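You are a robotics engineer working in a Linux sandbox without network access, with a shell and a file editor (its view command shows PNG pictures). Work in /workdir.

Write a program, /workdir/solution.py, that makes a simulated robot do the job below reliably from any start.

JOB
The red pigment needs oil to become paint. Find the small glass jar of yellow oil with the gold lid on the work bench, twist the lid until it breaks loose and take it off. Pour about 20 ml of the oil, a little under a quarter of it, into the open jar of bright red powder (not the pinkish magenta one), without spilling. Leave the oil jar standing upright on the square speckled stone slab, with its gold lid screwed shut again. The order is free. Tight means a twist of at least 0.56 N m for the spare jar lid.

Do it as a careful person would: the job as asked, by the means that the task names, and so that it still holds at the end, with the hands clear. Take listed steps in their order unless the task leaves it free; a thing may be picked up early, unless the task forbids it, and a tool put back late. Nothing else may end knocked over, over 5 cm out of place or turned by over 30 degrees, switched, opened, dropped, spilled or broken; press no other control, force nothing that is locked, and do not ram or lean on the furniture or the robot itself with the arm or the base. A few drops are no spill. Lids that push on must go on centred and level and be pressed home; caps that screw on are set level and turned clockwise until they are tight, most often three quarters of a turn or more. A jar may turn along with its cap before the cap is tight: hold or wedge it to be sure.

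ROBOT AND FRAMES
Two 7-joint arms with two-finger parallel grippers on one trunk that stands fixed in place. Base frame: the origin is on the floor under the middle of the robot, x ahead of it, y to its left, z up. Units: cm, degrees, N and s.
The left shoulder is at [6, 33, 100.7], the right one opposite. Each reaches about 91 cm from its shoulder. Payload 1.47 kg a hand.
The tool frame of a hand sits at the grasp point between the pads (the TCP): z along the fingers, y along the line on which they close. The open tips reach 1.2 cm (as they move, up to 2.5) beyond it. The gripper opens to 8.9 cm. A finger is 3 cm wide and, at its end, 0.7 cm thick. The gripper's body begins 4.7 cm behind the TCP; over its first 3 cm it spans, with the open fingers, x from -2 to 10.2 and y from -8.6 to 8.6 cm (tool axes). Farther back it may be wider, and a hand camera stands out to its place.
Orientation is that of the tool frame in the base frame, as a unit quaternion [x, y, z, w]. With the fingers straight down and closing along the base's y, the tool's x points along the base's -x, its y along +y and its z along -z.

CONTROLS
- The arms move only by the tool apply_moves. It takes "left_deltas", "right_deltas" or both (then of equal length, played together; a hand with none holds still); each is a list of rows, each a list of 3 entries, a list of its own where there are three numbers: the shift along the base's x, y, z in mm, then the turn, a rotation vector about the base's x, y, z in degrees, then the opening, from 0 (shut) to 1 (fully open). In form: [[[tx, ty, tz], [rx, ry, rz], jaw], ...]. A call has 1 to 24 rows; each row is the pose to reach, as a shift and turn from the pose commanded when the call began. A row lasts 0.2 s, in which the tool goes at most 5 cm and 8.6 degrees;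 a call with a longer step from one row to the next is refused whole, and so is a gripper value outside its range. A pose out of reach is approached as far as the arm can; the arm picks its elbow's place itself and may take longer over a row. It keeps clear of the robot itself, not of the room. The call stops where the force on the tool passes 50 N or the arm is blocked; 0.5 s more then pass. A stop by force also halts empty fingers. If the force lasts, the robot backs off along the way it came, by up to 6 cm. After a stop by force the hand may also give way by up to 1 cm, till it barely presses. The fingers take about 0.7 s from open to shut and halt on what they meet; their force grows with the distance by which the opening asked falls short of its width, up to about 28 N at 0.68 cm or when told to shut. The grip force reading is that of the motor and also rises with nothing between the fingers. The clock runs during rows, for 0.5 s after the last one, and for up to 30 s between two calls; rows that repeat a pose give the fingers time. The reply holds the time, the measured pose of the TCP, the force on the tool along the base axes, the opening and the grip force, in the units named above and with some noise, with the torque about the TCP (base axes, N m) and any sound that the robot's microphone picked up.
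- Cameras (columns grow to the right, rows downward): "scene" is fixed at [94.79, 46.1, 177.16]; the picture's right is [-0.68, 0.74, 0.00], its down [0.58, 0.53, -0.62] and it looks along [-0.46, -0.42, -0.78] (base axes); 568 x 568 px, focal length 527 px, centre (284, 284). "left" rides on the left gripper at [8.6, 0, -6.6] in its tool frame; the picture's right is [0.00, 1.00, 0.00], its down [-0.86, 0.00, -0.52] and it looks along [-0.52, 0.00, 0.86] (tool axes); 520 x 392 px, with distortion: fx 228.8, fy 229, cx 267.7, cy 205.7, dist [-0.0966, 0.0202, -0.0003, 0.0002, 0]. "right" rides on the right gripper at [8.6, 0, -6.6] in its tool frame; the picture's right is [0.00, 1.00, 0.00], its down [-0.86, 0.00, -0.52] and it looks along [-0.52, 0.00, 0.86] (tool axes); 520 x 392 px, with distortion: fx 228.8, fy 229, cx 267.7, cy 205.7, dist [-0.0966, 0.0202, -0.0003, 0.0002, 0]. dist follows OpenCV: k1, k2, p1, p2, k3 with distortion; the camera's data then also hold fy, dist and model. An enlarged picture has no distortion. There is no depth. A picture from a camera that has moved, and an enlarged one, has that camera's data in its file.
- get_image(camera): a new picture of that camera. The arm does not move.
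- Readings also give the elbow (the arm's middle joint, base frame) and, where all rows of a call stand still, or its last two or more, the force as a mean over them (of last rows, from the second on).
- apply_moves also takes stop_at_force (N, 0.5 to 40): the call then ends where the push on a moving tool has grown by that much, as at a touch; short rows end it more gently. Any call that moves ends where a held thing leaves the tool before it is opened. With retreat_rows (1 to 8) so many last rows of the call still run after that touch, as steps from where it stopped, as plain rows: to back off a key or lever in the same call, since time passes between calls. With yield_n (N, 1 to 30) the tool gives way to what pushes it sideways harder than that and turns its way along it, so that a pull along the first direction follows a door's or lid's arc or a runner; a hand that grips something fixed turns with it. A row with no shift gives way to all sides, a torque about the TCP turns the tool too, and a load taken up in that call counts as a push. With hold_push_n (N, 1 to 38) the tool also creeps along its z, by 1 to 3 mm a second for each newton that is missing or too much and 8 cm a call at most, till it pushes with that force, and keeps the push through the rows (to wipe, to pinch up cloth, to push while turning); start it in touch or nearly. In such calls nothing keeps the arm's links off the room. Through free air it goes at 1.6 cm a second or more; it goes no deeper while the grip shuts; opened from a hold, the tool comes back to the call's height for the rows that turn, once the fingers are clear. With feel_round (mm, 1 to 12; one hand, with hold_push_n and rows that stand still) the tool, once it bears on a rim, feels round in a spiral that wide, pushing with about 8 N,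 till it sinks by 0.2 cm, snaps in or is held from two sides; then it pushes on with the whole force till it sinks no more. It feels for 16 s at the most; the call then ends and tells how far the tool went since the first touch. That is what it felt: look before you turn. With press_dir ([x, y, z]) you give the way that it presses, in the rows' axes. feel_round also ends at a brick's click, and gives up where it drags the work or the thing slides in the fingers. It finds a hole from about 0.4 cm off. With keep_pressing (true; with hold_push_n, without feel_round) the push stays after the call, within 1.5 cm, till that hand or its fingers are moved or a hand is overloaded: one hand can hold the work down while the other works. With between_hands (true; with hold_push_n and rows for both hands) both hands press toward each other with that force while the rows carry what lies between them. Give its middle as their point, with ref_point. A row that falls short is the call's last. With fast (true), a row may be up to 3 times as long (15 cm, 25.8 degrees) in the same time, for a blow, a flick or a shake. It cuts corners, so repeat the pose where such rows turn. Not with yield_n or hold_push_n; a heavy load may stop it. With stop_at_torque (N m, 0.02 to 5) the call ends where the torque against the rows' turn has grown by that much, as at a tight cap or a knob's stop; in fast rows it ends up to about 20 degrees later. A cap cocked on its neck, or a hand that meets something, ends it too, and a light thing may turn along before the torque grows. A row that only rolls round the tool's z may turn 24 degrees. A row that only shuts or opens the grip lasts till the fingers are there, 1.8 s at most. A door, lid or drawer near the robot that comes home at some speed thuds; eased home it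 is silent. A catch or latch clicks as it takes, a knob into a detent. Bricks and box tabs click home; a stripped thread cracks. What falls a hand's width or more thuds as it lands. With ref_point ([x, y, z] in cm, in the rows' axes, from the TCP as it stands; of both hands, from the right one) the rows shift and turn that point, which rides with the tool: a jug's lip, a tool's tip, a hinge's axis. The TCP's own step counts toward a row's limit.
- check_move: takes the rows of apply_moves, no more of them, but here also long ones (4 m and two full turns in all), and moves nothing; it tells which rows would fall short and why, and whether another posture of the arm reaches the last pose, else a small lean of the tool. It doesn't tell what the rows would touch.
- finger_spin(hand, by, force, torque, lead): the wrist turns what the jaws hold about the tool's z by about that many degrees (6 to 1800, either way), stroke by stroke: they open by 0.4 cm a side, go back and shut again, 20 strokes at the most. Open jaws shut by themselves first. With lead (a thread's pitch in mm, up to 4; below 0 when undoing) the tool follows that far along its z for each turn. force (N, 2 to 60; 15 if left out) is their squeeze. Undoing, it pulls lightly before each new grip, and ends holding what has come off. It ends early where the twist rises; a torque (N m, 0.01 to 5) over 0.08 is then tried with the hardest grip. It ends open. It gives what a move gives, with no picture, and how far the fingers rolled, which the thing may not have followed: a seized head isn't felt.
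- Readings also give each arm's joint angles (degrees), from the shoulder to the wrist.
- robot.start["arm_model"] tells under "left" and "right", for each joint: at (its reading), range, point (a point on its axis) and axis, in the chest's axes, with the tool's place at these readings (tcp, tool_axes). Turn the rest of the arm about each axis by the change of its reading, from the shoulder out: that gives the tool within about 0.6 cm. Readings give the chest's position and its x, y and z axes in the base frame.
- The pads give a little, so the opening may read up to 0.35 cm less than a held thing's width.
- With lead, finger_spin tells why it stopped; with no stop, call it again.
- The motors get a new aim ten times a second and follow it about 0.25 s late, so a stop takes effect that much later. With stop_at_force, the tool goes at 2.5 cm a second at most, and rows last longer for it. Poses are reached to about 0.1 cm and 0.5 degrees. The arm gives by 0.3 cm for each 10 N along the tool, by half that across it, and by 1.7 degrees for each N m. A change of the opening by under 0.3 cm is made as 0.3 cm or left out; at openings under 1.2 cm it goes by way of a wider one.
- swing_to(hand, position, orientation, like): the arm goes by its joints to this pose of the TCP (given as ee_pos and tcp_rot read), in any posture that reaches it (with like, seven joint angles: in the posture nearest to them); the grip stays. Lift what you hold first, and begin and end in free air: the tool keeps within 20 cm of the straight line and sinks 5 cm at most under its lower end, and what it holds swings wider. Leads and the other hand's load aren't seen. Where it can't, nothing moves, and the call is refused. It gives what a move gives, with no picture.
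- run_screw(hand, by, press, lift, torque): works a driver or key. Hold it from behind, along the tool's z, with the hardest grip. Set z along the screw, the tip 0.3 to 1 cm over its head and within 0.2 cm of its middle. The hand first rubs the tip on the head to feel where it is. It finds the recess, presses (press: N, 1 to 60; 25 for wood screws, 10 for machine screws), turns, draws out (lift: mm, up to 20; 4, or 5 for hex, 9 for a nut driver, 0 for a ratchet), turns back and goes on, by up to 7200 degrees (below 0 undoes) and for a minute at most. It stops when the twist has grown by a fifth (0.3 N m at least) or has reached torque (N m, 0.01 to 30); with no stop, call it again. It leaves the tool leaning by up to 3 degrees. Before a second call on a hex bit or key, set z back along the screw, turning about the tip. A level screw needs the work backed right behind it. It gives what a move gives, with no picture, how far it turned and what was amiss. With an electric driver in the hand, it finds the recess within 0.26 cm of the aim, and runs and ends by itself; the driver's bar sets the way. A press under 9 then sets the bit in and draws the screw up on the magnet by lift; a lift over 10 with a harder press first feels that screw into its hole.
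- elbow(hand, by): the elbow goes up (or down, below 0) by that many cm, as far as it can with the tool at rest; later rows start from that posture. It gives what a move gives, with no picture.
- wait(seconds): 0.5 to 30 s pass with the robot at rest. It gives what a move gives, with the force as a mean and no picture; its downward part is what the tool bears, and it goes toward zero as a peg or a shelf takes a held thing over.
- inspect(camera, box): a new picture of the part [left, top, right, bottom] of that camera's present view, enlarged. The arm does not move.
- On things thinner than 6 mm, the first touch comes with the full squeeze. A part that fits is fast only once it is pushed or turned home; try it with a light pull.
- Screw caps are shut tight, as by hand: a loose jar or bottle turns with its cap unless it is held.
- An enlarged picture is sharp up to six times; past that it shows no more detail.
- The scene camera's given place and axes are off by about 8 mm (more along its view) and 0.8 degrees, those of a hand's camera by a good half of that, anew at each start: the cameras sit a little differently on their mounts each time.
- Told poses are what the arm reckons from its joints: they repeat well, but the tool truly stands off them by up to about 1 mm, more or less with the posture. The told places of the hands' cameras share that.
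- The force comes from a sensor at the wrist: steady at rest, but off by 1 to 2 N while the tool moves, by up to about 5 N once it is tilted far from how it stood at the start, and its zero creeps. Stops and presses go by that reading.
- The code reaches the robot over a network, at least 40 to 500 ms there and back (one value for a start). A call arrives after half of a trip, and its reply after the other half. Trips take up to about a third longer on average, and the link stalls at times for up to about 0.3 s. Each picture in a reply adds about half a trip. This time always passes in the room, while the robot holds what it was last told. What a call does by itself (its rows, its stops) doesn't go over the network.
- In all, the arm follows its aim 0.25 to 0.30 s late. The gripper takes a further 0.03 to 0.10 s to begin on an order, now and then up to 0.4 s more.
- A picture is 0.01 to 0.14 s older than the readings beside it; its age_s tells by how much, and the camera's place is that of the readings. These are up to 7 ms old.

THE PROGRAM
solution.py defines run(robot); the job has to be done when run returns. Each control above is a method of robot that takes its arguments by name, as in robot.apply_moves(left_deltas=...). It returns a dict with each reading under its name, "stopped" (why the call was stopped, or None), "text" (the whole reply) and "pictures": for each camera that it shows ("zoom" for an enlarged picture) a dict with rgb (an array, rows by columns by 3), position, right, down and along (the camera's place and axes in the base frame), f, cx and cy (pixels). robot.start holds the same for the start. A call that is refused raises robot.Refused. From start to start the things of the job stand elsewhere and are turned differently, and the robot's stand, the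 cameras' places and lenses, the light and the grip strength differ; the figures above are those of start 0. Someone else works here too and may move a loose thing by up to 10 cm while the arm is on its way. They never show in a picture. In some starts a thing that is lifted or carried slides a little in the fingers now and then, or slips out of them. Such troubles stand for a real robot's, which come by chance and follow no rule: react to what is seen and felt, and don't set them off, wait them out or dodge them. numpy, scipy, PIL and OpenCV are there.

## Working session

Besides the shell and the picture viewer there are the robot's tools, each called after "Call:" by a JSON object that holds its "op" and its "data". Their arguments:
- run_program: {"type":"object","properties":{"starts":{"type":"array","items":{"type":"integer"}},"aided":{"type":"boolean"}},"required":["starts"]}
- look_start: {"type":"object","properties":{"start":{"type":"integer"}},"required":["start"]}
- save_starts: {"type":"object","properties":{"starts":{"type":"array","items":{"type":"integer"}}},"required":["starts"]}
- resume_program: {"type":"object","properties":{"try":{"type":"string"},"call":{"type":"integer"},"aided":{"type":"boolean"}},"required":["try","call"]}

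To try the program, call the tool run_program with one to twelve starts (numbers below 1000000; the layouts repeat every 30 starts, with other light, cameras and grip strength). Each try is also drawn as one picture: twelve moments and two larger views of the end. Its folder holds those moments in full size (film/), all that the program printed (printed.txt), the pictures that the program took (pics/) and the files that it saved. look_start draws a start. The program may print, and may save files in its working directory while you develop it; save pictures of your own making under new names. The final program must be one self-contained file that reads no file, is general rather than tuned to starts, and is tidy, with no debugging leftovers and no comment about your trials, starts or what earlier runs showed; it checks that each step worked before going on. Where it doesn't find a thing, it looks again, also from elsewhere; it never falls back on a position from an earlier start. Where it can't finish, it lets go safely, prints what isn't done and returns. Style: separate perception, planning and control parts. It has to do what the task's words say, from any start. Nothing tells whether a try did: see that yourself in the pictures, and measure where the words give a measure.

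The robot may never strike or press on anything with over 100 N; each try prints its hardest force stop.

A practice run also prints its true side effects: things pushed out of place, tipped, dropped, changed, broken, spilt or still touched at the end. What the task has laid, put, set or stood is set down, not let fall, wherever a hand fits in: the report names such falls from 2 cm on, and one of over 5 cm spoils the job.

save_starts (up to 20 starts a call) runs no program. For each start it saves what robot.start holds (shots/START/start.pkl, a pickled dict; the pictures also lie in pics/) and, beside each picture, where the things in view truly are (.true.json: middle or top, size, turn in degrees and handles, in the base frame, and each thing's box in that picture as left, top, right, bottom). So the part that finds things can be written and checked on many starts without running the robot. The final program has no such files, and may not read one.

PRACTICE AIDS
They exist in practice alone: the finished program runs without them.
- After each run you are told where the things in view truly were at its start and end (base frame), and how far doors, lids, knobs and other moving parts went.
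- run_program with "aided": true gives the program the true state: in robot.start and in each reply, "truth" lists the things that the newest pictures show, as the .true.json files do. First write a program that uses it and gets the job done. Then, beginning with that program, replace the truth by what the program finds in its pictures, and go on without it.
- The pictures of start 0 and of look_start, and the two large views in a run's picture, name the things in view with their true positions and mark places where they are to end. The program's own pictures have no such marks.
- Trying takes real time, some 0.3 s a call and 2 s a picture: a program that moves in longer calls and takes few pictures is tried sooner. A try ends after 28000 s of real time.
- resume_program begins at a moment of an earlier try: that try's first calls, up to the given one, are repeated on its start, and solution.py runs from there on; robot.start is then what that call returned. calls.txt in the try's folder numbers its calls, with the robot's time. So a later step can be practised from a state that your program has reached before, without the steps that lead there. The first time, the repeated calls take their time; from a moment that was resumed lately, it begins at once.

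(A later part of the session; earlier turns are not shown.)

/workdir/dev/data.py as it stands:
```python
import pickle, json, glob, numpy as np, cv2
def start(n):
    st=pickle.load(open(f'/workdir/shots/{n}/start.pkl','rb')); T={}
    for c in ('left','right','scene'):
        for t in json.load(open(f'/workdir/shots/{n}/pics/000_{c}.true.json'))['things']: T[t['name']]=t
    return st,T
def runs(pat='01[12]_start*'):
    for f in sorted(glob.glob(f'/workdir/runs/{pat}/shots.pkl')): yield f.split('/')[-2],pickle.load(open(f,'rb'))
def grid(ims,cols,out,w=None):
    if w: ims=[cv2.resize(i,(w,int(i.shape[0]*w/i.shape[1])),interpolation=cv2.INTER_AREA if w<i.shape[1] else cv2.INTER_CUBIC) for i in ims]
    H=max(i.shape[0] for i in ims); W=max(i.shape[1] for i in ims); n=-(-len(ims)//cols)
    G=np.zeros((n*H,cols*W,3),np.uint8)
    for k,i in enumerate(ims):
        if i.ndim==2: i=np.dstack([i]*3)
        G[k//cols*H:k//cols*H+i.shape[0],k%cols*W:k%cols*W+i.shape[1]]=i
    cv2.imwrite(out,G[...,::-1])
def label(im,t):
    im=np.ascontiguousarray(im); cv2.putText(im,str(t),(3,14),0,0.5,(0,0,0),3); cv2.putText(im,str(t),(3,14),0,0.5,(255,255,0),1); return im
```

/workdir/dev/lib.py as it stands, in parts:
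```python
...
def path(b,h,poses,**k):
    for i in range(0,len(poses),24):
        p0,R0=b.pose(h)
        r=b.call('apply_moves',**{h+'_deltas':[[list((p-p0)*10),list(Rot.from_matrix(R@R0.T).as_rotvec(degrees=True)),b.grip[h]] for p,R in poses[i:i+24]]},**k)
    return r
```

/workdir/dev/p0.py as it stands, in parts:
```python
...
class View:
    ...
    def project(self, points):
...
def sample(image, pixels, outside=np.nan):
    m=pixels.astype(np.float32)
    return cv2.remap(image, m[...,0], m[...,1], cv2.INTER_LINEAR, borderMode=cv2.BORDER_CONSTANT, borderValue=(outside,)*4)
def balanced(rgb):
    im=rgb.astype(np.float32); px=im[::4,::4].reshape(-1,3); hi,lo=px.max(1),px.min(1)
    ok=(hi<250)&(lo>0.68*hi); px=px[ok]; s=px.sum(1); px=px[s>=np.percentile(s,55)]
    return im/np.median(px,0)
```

View /workdir/pics/m1.png

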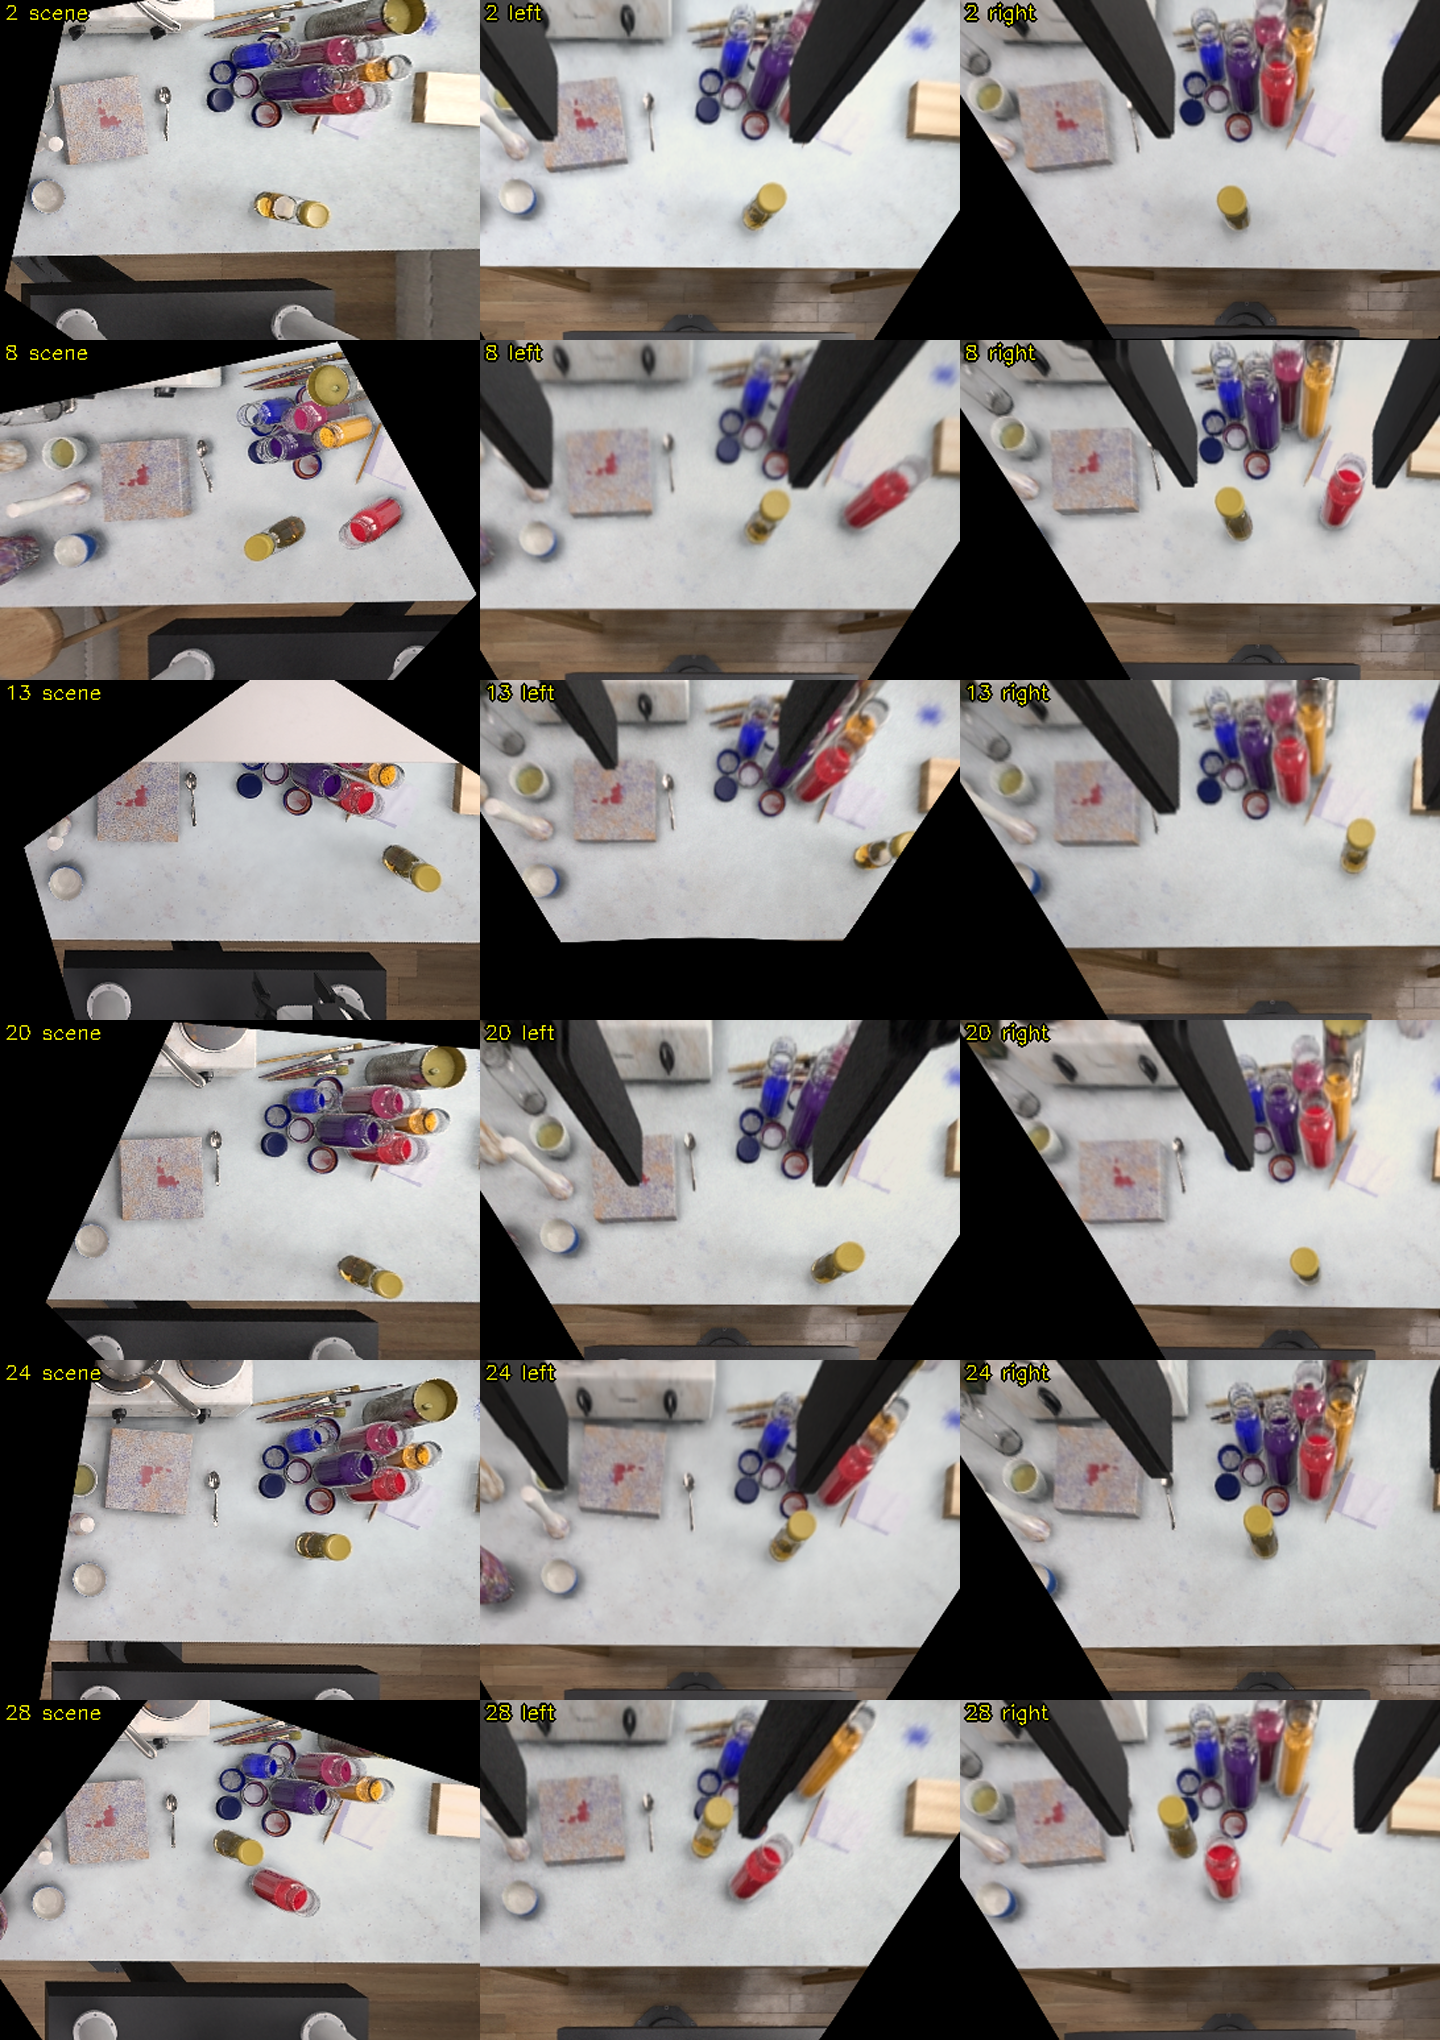

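```bash
cd /workdir; cat > /tmp/a.py <<'E'
import sys; sys.path.insert(0,'/workdir/dev')
from data import *; from p0 import *
np.set_printoptions(precision=2,suppress=True,linewidth=200)
rng=np.random.default_rng(0)
def feats(c):
    r,g,b=c.T; return np.c_[r,(g-b)/np.maximum(r-b,1e-3),(r-b)/r,(b-g)/np.maximum(r-g,1e-3),(r-g)/r]
D={}
def add(k,p,P):
    c=sample(balanced(p['rgb']),View(p).project(P)[None])[0]
    if np.isnan(c).any(): return
    f=np.median(feats(c),0)
    if f[0]>.3: D.setdefault(k,[]).append(f)
for n in range(30):
    st,T=start(n); J=np.array(T['spare jar']['centre']); R=np.array(T['red pigment jar']['centre'])
    o=np.c_[rng.uniform(-1,1,(30,2)),np.zeros(30)]
    for c,p in st['pictures'].items():
        add('lid '+('scene' if c=='scene' else 'hand'),p,np.r_[J[:2],94.8]+o)
        add('red '+('scene' if c=='scene' else 'hand'),p,np.r_[R[:2],90.5]+o*2)
        if abs(R[0]-73.2)%5<.01 and abs(R[1]+23.3)%5<.01 and c=='scene':
            add('magenta',p,np.r_[R[:2]+[10.3,1.7],93]+o); add('ochre',p,np.r_[R[:2]+[6.9,-4.9],92]+o)
for name,d in runs():
    for s in d['shots']:
        if s['tag'] in('top','near','held','far','low','gripped','overlid','overlid2','lidheld','lidback') and 'dist' in s['pic']:
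            add('lid '+s['tag'],s['pic'],np.array(s['known']['spare jar lid']['centre'])+[0,0,.5]+o)
        if s['tag'] in('pre45','pouring'): add('red '+s['tag'],s['pic'],np.array(s['known']['red pigment jar']['centre'])+[0,0,1.5]+o)
print('r, (g-b)/(r-b), (r-b)/r, (b-g)/(r-g), (r-g)/r')
for k,v in D.items():
    v=np.array(v); print(k,len(v),*np.percentile(v,[0,10,50,90,100],axis=0).T[[0,1,2] if 'lid' in k or 'ochre' in k else [0,3,4]])
E
python3 /tmp/a.py
```

```text
r, (g-b)/(r-b), (r-b)/r, (b-g)/(r-g), (r-g)/r
lid scene 30 [0.84 0.86 0.92 0.98 1.03] [0.49 0.73 0.75 0.75 0.76] [0.02 0.55 0.62 0.64 0.64]
red scene 30 [0.58 0.67 0.89 1.01 1.06] [0.06 0.07 0.09 0.14 0.3 ] [0.31 0.38 0.56 0.69 0.89]
lid hand 58 [0.86 0.91 0.96 1.04 1.39] [0.71 0.72 0.74 0.75 0.79] [0.46 0.49 0.58 0.63 0.63]
red hand 53 [0.66 0.72 0.84 0.91 1.05] [0.07 0.08 0.08 0.09 0.11] [0.51 0.66 0.7  0.73 0.75]
magenta 17 [0.62 0.68 0.77 0.84 1.16] [-0.33  0.3   0.34  0.39  0.4 ] [0.05 0.39 0.51 0.78 0.79]
ochre 17 [0.57 0.62 0.85 1.06 1.17] [0.26 0.3  0.5  0.56 0.6 ] [0.25 0.29 0.47 0.7  0.83]
lid top 24 [0.82 0.85 0.88 0.93 1.17] [0.73 0.73 0.74 0.75 0.81] [0.6  0.63 0.63 0.64 0.65]
lid near 24 [0.72 0.75 0.79 0.85 0.93] [0.72 0.73 0.74 0.74 0.75] [0.63 0.63 0.64 0.65 0.65]
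lid far 12 [0.93 0.93 0.95 1.02 1.06] [0.74 0.74 0.75 0.78 0.78] [0.6  0.6  0.62 0.63 0.63]
lid low 12 [0.92 0.93 0.97 1.04 1.05] [0.73 0.73 0.74 0.75 0.75] [0.59 0.59 0.6  0.61 0.61]
lid gripped 12 [0.9  0.91 0.93 0.97 1.  ] [0.74 0.74 0.75 0.76 0.77] [0.61 0.62 0.63 0.64 0.64]
lid overlid 12 [0.82 0.83 0.85 0.9  0.99] [0.73 0.73 0.74 0.75 0.75] [0.63 0.63 0.63 0.64 0.65]
lid overlid2 12 [0.7  0.7  0.72 0.77 0.81] [0.71 0.72 0.73 0.74 0.75] [0.63 0.64 0.65 0.66 0.66]
lid lidheld 12 [0.55 0.56 0.61 0.64 0.69] [0.71 0.71 0.72 0.73 0.73] [0.63 0.63 0.64 0.65 0.65]
red pre45 12 [1.   1.04 1.11 1.19 1.25] [0.14 0.14 0.15 0.15 0.16] [0.87 0.87 0.88 0.9  0.9 ]
lid lidback 24 [0.55 0.59 0.69 0.77 0.86] [0.67 0.71 0.72 0.73 0.77] [0.15 0.53 0.62 0.64 0.65]
lid held 7 [0.31 0.32 0.34 0.41 0.43] [0.73 0.73 0.74 0.74 0.74] [0.65 0.65 0.65 0.66 0.67]
red pouring 1 [1.2 1.2 1.2 1.2 1.2] [0.16 0.16 0.16 0.16 0.16] [0.87 0.87 0.87 0.87 0.87]
```

```bash
cd /workdir; cat > dev/p1.py <<'E'
import numpy as np, cv2
from scipy.spatial.transform import Rotation
from p0 import *
BENCH_Z=86.; CELL=.4
GRID=np.stack(np.meshgrid(np.arange(16,104,CELL),np.arange(-68,68,CELL),indexing='ij'),-1)
def ramp(v,a,b): return np.clip((v-a)/(b-a),0,1)
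def gold(im):
    r,g,b=np.moveaxis(im,-1,0); hue=(g-b)/np.maximum(r-b,1e-3); sat=(r-b)/np.maximum(r,1e-3)
    return ramp(abs(hue-.745),.12,.07)*ramp(sat,.3,.45)
def red(im):
    r,g,b=np.moveaxis(im,-1,0); hue=(b-g)/np.maximum(r-g,1e-3); sat=(r-g)/np.maximum(r,1e-3)
    return ramp(abs(hue-.1),.17,.1)*ramp(sat,.25,.5)*ramp(r,.3,.5)
def plan(view,image,z): return sample(image,view.project(np.dstack([GRID,np.full(GRID.shape[:2],z)])))
def speckle(view,im):
    top=plan(view,im,88); r,g,b=np.moveaxis(top,-1,0); known=np.isfinite(g); top=np.nan_to_num(top)
    fine=cv2.medianBlur(np.abs(top-cv2.GaussianBlur(top,(0,0),2)).mean(-1),5)
    r,g,b=np.moveaxis(cv2.GaussianBlur(top,(0,0),1.5),-1,0)
    return fine,(r-g)/np.maximum(g,.05),g
E
cat > /tmp/a.py <<'E'
import sys; sys.path.insert(0,'/workdir/dev')
from data import *; from p1 import *
ims=[]
for n,c in ((2,'scene'),(8,'left'),(8,'right'),(29,'scene'),(13,'scene'),(3,'right')):
    st,T=start(n)
    p=st['pictures'][c]; b=balanced(p['rgb']); v=View(p); f,h,g=speckle(v,b)
    for a in (plan(v,b,88)*200,f*255/.04,h*255/.15,np.dstack([plan(v,red(b),91),plan(v,gold(b),94.8),g*0])*255):
        ims.append(label(np.clip(np.nan_to_num(a),0,255).astype(np.uint8)[::-1,::-1],f'{n} {c}'))
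grid(ims,4,'/workdir/pics/m1.png',420)
E
python3 /tmp/a.py
```

```text
(no output)
```

View /workdir/pics/m1.png

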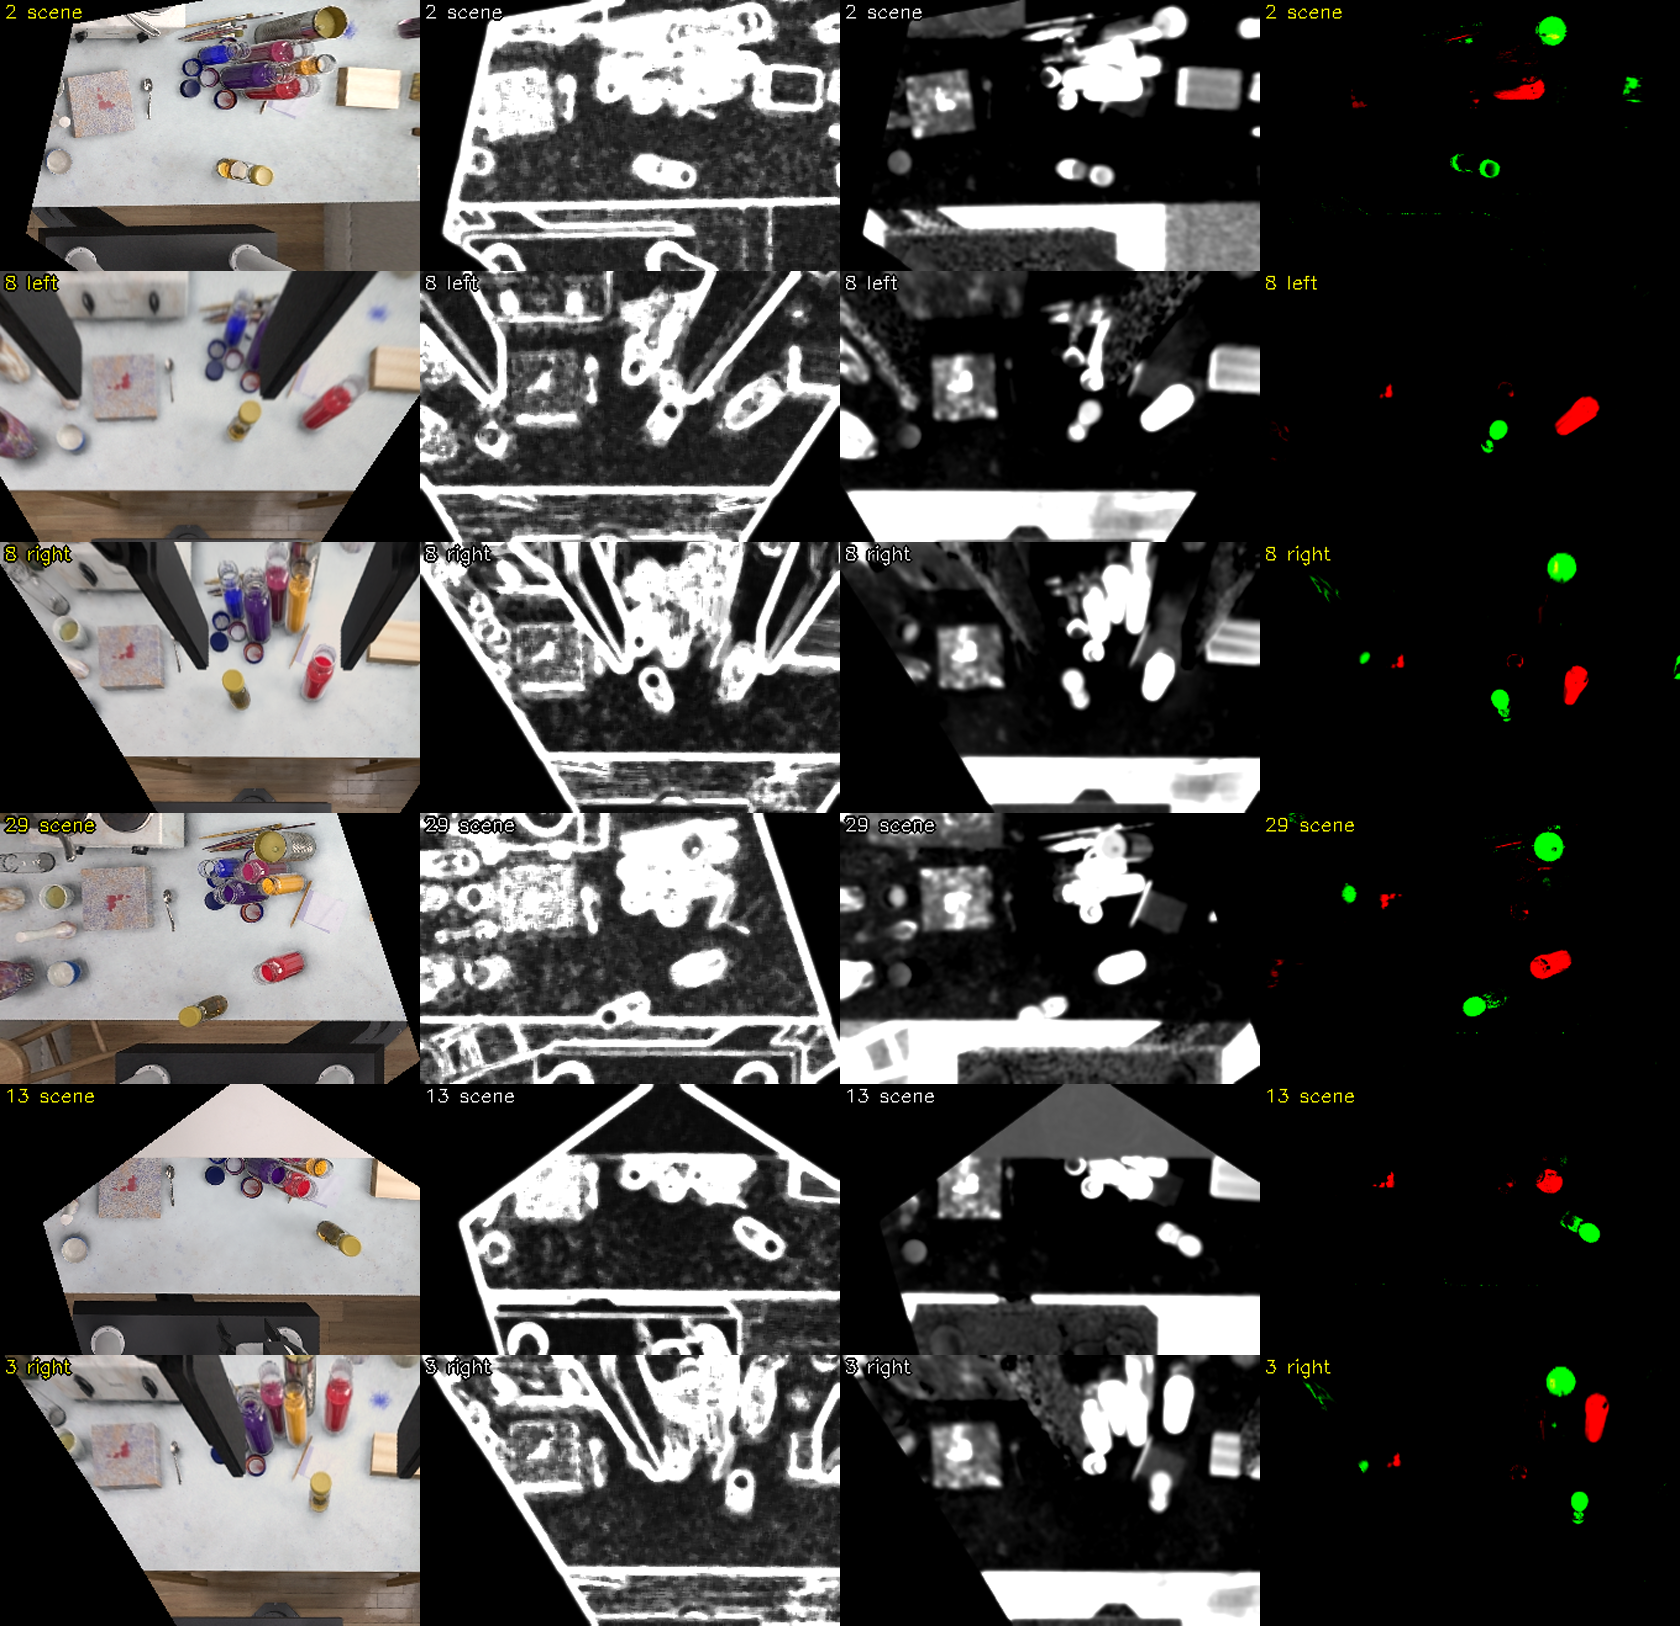

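```bash
mkdir -p /workdir/src; cd /workdir; cat > src/a_head.py <<'E'
"""Open the oil jar, pour 20 ml into the red pigment, shut the jar and stand it on the slab.

The right hand holds the jar from the side and pours; the left hand works the lid.
Units are cm, degrees, N and N m; positions are in the robot's base frame.
"""
from collections import namedtuple

import cv2
import numpy as np
from scipy import ndimage
from scipy.spatial.transform import Rotation

# ======================================================================================
# Measures of the things
# ======================================================================================

BENCH_Z = 86.0
SLAB_SIDE = 20.0
SLAB_Z = BENCH_Z + 2.0

JAR_RADIUS = 3.35
JAR_BORE = 3.08                 # inner radius of the oil jar's body
JAR_HEIGHT = 8.6
LID_HEIGHT = 8.3                # middle of the shut lid over the jar's foot
ML_PER_CM = np.pi * JAR_BORE ** 2

RED_RADIUS = 4.15
RED_HEIGHT = 11.5

DOSE_ML = 20.0
TIGHT_NM = 0.56

UP = np.array([0.0, 0.0, 1.0])


# ======================================================================================
# Geometry
# ======================================================================================

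def heading(azimuth):
    """The level unit vector at this azimuth."""
    return np.array([np.cos(np.radians(azimuth)), np.sin(np.radians(azimuth)), 0.0])


def azimuth_of(vector):
    return np.degrees(np.arctan2(vector[1], vector[0]))


def at(place, z):
    """The point at height z over a place."""
    return np.array([place[0], place[1], z], float)


def gap(a, b):
    """The level distance between two places."""
    return float(np.hypot(a[0] - b[0], a[1] - b[1]))


def turn(vector):
    """The matrix of a rotation vector in degrees."""
    return Rotation.from_rotvec(vector, degrees=True).as_matrix()


def rotation_vector(matrix):
    return Rotation.from_matrix(matrix).as_rotvec(degrees=True)


def lean(axis):
    """The angle between a unit vector and the vertical."""
    return float(np.degrees(np.arccos(np.clip(axis[2], -1, 1))))


def tool_axes(azimuth, pitch):
    """Fingers towards the azimuth and pitched down; the camera is above or beyond them."""
    ahead, pitch = heading(azimuth), np.radians(pitch)
    x = ahead * np.sin(pitch) + UP * np.cos(pitch)
    z = ahead * np.cos(pitch) - UP * np.sin(pitch)
    return np.column_stack([x, np.cross(z, x), z])


def ramp(value, zero, one):
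    """0 at `zero`, 1 at `one`, straight between them and flat beyond."""
    return np.clip((value - zero) / (one - zero), 0, 1)


E
cat > src/b_see.py <<'E'
# ======================================================================================
# Perception: pictures and colours
# ======================================================================================

class Camera:
    """Where a picture was taken from, with a correction of the camera's seat on its mount."""

    def __init__(self, picture, mount=np.zeros(6)):
        told = np.column_stack([picture["right"], picture["down"], picture["along"]])
        self.origin = np.asarray(picture["position"]) + told @ mount[:3]
        self.axes = told @ turn(mount[3:])
        self.focal = np.array([picture["f"], picture.get("fy", picture["f"])])
        self.middle = np.array([picture["cx"], picture["cy"]])
        self.dist = picture.get("dist", np.zeros(5))

    def project(self, points):
        local = (np.asarray(points) - self.origin) @ self.axes
        depth = np.maximum(local[..., 2], 1e-3)
        x, y = np.clip(local[..., 0] / depth, -9, 9), np.clip(local[..., 1] / depth, -9, 9)
        k1, k2, p1, p2, k3 = self.dist
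        r2 = x * x + y * y
        gain = np.maximum(1 + r2 * (k1 + r2 * (k2 + r2 * k3)), 0.5)
        u = x * gain + 2 * p1 * x * y + p2 * (r2 + 2 * x * x)
        v = y * gain + 2 * p2 * x * y + p1 * (r2 + 2 * y * y)
        return self.middle + self.focal * np.stack([u, v], -1)

    def pixels_per_cm(self, point):
        return self.focal[0] / np.linalg.norm(point - self.origin)


def sample(image, pixels):
    """The image's values at a 2-D array of pixels; NaN beyond its border."""
    pixels = pixels.astype(np.float32)
    return cv2.remap(image.astype(np.float32), pixels[..., 0], pixels[..., 1], cv2.INTER_LINEAR,
                     borderMode=cv2.BORDER_CONSTANT, borderValue=(np.nan,) * 4)


def balanced(picture):
    """The picture's colours, scaled so that the pale bench top is (1, 1, 1)."""
    image = np.asarray(picture["rgb"], np.float32)
    pixels = image[::4, ::4].reshape(-1, 3)
    pale = pixels[(pixels.max(1) < 250) & (pixels.min(1) > 0.68 * pixels.max(1))]
    if len(pale) < 20:
        return image / 200
    brightness = pale.sum(1)
    return image / np.median(pale[brightness >= np.percentile(brightness, 55)], 0)


def goldness(colours):
    r, g, b = np.moveaxis(colours, -1, 0)
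    hue = (g - b) / np.maximum(r - b, 1e-3)
    return ramp(abs(hue - 0.745), 0.14, 0.08) * ramp((r - b) / np.maximum(r, 1e-3), 0.25, 0.42)


def redness(colours):
    """Bright red; magenta has more blue in it and is left out."""
    r, g, b = np.moveaxis(colours, -1, 0)
    hue = (b - g) / np.maximum(r - g, 1e-3)
    return (ramp(abs(hue - 0.1), 0.17, 0.1) * ramp((r - g) / np.maximum(r, 1e-3), 0.25, 0.5)
            * ramp(r, 0.3, 0.5))


# ======================================================================================
# Perception: finding things on a plan of the bench
# ======================================================================================

CELL = 0.4
PLAN = np.stack(np.meshgrid(np.arange(14, 102, CELL), np.arange(-66, 66, CELL), indexing="ij"), -1)

Slab = namedtuple("Slab", "centre yaw")


class Sight:
    """A picture that can be laid on level planes over the bench."""

    def __init__(self, picture, mount=np.zeros(6)):
        self.camera = Camera(picture, mount)
        self.colours = balanced(picture)

    def plan(self, z):
        points = np.dstack([PLAN, np.full(PLAN.shape[:2], z)])
        return np.nan_to_num(sample(self.colours, self.camera.project(points)))


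def mean_over(plan, inside):
    """For each cell, the plan's mean over the offsets (dx, dy) for which inside() holds."""
    dx, dy = np.mgrid[-48:49, -48:49] * CELL
    kernel = inside(dx, dy).astype(np.float32)
    return cv2.filter2D(plan.astype(np.float32), -1, kernel / kernel.sum(),
                        borderType=cv2.BORDER_CONSTANT)


def ring(inner, outer):
    return lambda dx, dy: (np.hypot(dx, dy) >= inner) & (np.hypot(dx, dy) <= outer)


def square(inner, outer, yaw):
    """The band between two squares with these half sides."""
    c, s, _ = heading(yaw)

    def inside(dx, dy):
        reach = np.maximum(abs(c * dx + s * dy), abs(c * dy - s * dx))
        return (reach >= inner) & (reach <= outer)
    return inside


def best_place(scores, least):
    """Where the score plans of several sights agree best, and how well; None if too poorly."""
    slack = 2 * round(1.2 / CELL) + 1
    total = sum(np.maximum(ndimage.maximum_filter(score, slack), 0) ** 2 for score in scores)
    if total.max() < least ** 2:
        return None, 0.0
    close = np.linalg.norm(PLAN - PLAN.reshape(-1, 2)[np.argmax(total)], axis=-1) < 3
    weight = sum(np.maximum(score, 0) ** 6 for score in scores) * close
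    weight = np.maximum(weight - weight.max() / 2, 0)
    return np.tensordot(weight, PLAN, 2) / weight.sum(), float(total.max())


def find_lid(sights, z):
    """The place of a gold disc of the lid's size with its middle at height z, or None."""
    scores = []
    for sight in sights:
        colours = sight.plan(z + 0.4)
        gold = goldness(colours) * ramp(colours[..., 0], 0.45, 0.6)
        scores.append(mean_over(gold, ring(1.5, 2.8)) - 1.3 * mean_over(gold, ring(3.7, 4.7)))
    return best_place(scores, 0.65)[0]


def find_red_jar(sights):
    """The place of an upright column of bright red powder, or None."""
    scores = []
    for sight in sights:
        red = sum(redness(sight.plan(BENCH_Z + height)) for height in (1.5, 4.0, 6.5)) / 3
        scores.append(mean_over(red, ring(0, 3.6)))
    return best_place(scores, 0.55)[0]


def grain(colours):
    """How speckled each part of a plan is."""
    detail = np.abs(colours - cv2.GaussianBlur(colours, (0, 0), 2)).mean(-1)
    return cv2.medianBlur(detail, 5)


def find_slab(sights):
    """The square of warm-tinted, speckled stone, or None."""
    stones = []
    for sight in sights:
        colours = sight.plan(SLAB_Z)
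        r, g, b = np.moveaxis(cv2.GaussianBlur(colours, (0, 0), 1.5), -1, 0)
        stones.append(ramp(r - g, 0.01, 0.03) * ramp(r - b, 0.3, 0.2) * ramp(g, 0.45, 0.6)
                      * ramp(g, 1.02, 0.94) * ramp(grain(colours), 0.006, 0.011))
    half, best, best_score = SLAB_SIDE / 2, None, 0.0
    for yaw in range(-45, 45, 6):
        scores = [mean_over(stone, square(0, half, yaw))
                  - mean_over(stone, square(half + 0.6, half + 3, yaw)) for stone in stones]
        centre, score = best_place(scores, 0.45)
        if score > best_score:
            best, best_score = Slab(centre, yaw), score
    return best


def bare(sight, z):
    """The cells at height z through which this sight sees nothing but bare bench."""
    colours = sight.plan(z)
    smooth = cv2.GaussianBlur(colours, (0, 0), 0.8)
    level = smooth.mean(-1)
    return (np.ptp(smooth, axis=-1) < 0.11 * level) & (level > 0.68) & (grain(colours) < 0.024)


class Clutter:
    """How far each place is from the bench's edge or any thing on it, and from tall things."""

    def __init__(self, sights, oil_jar, red_jar):
        def free(z):
            return np.any([bare(sight, z) for sight in sights], 0) | own

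        own = np.linalg.norm(PLAN - oil_jar[:2], axis=-1) < JAR_RADIUS + 3
        floor = ndimage.binary_closing(free(BENCH_Z), iterations=1)
        parts, _ = ndimage.label(floor)
        floor = parts == 1 + np.argmax(np.bincount(parts.ravel())[1:])
        bench = np.zeros(floor.shape, np.uint8)
        cv2.fillConvexPoly(bench, cv2.convexHull(cv2.findNonZero(floor.astype(np.uint8))), 1)
        tall = (ndimage.binary_erosion(bench, iterations=3) & ~floor
                & ~free(BENCH_Z + 3) & ~free(BENCH_Z + 6))
        tall = ndimage.binary_opening(tall, iterations=3)
        tall |= np.linalg.norm(PLAN - red_jar[:2], axis=-1) < RED_RADIUS
        self._to_any = ndimage.distance_transform_edt(floor) * CELL
        self._to_tall = ndimage.distance_transform_edt(~tall) * CELL

    @staticmethod
    def _look_up(distances, places):
        cells = (np.atleast_2d(places)[:, :2] - PLAN[0, 0]) / CELL
        return float(ndimage.map_coordinates(distances, cells.T, order=1, mode="nearest").min())

    def to_anything(self, places):
        return self._look_up(self._to_any, places)

    def to_tall(self, places):
        return self._look_up(self._to_tall, places)


E
cat > dev/build.sh <<'E'
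cd /workdir; cat src/*.py > dev/prog.py
E
sh dev/build.sh; cat > dev/t_coarse.py <<'E'
import sys,time; sys.path.insert(0,'/workdir/dev')
from data import *; from prog import *
np.set_printoptions(precision=1,suppress=True,linewidth=200)
ims=[]
def e(a,b): return '  -  ' if a is None else '%5.1f'%gap(a,b)
for n in range(30):
    st,T=start(n); J=np.array(T['spare jar']['centre']); R=np.array(T['red pigment jar']['centre']); S=T['granite grinding slab']
    t=time.time(); s=[Sight(st['pictures'][c]) for c in ('scene','left','right')]
    o=[]
    for ss in (s,s[:1],s[1:2],s[2:]):
        j=find_lid(ss,94.3); r=find_red_jar(ss); sl=find_slab(ss)
        o.append(f"{e(j,J)} {e(r,R)} {e(sl and sl.centre,S['centre'])} {'  -' if sl is None else '%3d'%((sl.yaw-S['yaw']+45)%90-45)}")
        if len(ss)==3: C=Clutter(s,j,r); dt=time.time()-t
    print('%2d'%n,' | '.join(o),round(dt,2))
    im=np.clip(s[2].plan(86)*200,0,255).astype(np.uint8); im[C._to_any==0]//=2; im[C._to_tall==0]=(255,0,255); ims.append(label(im[::-1,::-1],n))
grid(ims,5,'/workdir/pics/m1.png')
E
python3 dev/t_coarse.py
```

```text
 0   0.3   0.6   1.4  -2 |   1.0   1.5   0.2  -2 |   0.8   2.5   1.4  -2 |   0.9   0.5   2.2  -2 0.78
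 1   0.9   0.7   1.8   2 |   1.6   2.2   2.5   2 |   1.4   0.8   1.7   2 |   0.5   1.5   0.6   2 0.7
 2   1.0   0.8   1.5   2 |  49.5   1.5   1.8   2 |   1.0   -     0.7   2 |   1.1   0.8   1.5   2 0.69
 3   1.5   0.5   2.2   0 |   2.6   0.8   2.9   0 |   1.3   0.4   1.6   0 |   1.3   0.6   1.4   0 0.72
 4   0.4   0.9   0.9   3 |   1.0   1.1   1.2   3 |   0.5   2.0   0.9   3 |   0.5   1.5   1.1   3 0.69
 5   0.7   1.4   0.8   1 |   2.3   1.9   1.1   1 |   0.3   2.3   0.5   1 |   1.1   1.3   2.0   1 0.6
 6   0.3   0.6   0.9  -3 |   0.6   3.1   1.0   3 |   0.7   -     0.5  -3 |   0.3   0.8   2.0   3 0.62
 7   0.2   0.6   1.1  -3 |   1.7   0.9   2.5  -3 |   0.4   1.3   0.1  -3 |   0.6   1.0   1.6   3 0.64
 8   1.0   1.4   1.5   1 |   3.7   2.5   5.0   1 |   0.9   1.8   1.1   1 |   0.7   1.1   1.7   1 0.63
 9   0.2   0.7   1.2  -3 |   1.0   1.4   1.0  -3 |   1.5   1.0   1.5  -3 |   0.5   1.6   1.5   3 0.71
10   0.5   0.5   0.5   2 |   1.0   0.2   0.9   2 |   0.5   1.0   0.2   2 |   1.3   1.3   2.5   2 0.7
11   0.6   0.5   0.8   0 |   1.5   2.2   1.1   0 |   0.4   0.8   0.6   0 |   0.9   2.1   2.0   0 0.71
12   0.5   1.2   1.3   2 |   0.6   1.1   1.4   2 |   -     1.1   1.8  -4 |   0.6   2.9   0.5   2 0.71
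13   0.5   0.7   1.0   4 |   0.7   4.3   0.7  -2 |   -     0.7   0.9   4 |   0.5   0.6   1.8   4 0.74
14   0.3   1.1   1.1  -2 |   2.1   3.0   1.2  -2 |   0.2   -    67.9   4 |   0.8   1.2   1.4  -2 0.72
15   0.3   1.4   2.4   0 |   2.0   3.5   2.5   0 |   0.8   -     0.9   0 |   0.2   2.5   0.6   0 0.7
16   1.2   0.3   1.1   0 |   1.7   2.9   2.3   0 |   1.1   0.5   0.8   0 |   0.5   0.9   2.1   0 0.67
17   0.7   1.0   2.2   0 |   1.6   3.9   2.3   0 |   0.1   1.1   1.2   0 |   0.8   1.0   5.7  -6 0.65
18   0.7   0.9   1.1   0 |   0.9   2.5   1.3   0 |   0.8   1.5   0.7   0 |   1.0   0.8   1.6   0 0.63
19   0.9   0.6   1.2  -1 |   1.5   3.5   1.6  -1 |   0.5   -     -     - |   0.9   0.8   1.3  -1 0.62
20   1.0   1.4   1.5   1 |   1.8   5.9   1.3   1 |   0.5   -     1.0   1 |   1.4   1.4   2.9   1 0.58
21   0.8   0.5   0.4   2 |   1.2   3.9   0.6   2 |   0.6   1.4   1.7  -4 |   0.5   2.4   1.7   2 0.58
22   1.0   0.5   2.6  -3 |   2.0   2.8   2.6  -3 |   1.2   0.8  48.2 -15 |   0.9   0.6  78.4   9 0.65
23   0.8   0.8   0.5   0 |   0.6   1.7   0.4   0 |   0.8   1.5   0.8   0 |   1.1   0.9   1.8   0 0.62
24   0.3   1.2   0.7   2 |   1.1   4.6   1.2   2 |   0.9   0.8   0.5   2 |   0.1   2.3   0.8   2 0.58
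25   0.5   0.8   0.3   2 |   1.4   1.6   1.4   2 |   1.0   0.7   0.8   2 |   0.9   1.6   2.0   2 0.63
26   0.8   0.7   1.1  -2 |   1.7   1.0   2.0  -2 |   0.6   3.6   0.5  -2 |   0.7   0.9   1.0  -2 0.66
27   0.8   0.7   1.8   2 |   1.5   2.2   2.7   2 |   0.9   1.0   1.4   2 |   0.6   1.0   0.5   2 0.61
28   0.7   0.2   0.8  -1 |   0.3   1.6   0.9  -1 |   0.9   0.9   0.9  -1 |   0.8   1.3   1.6  -1 0.56
29   0.2   1.4   0.6   0 |   2.0   1.7   2.4   0 |   0.2   2.1   0.6   0 |   0.2   1.5   0.4   0 0.65
```

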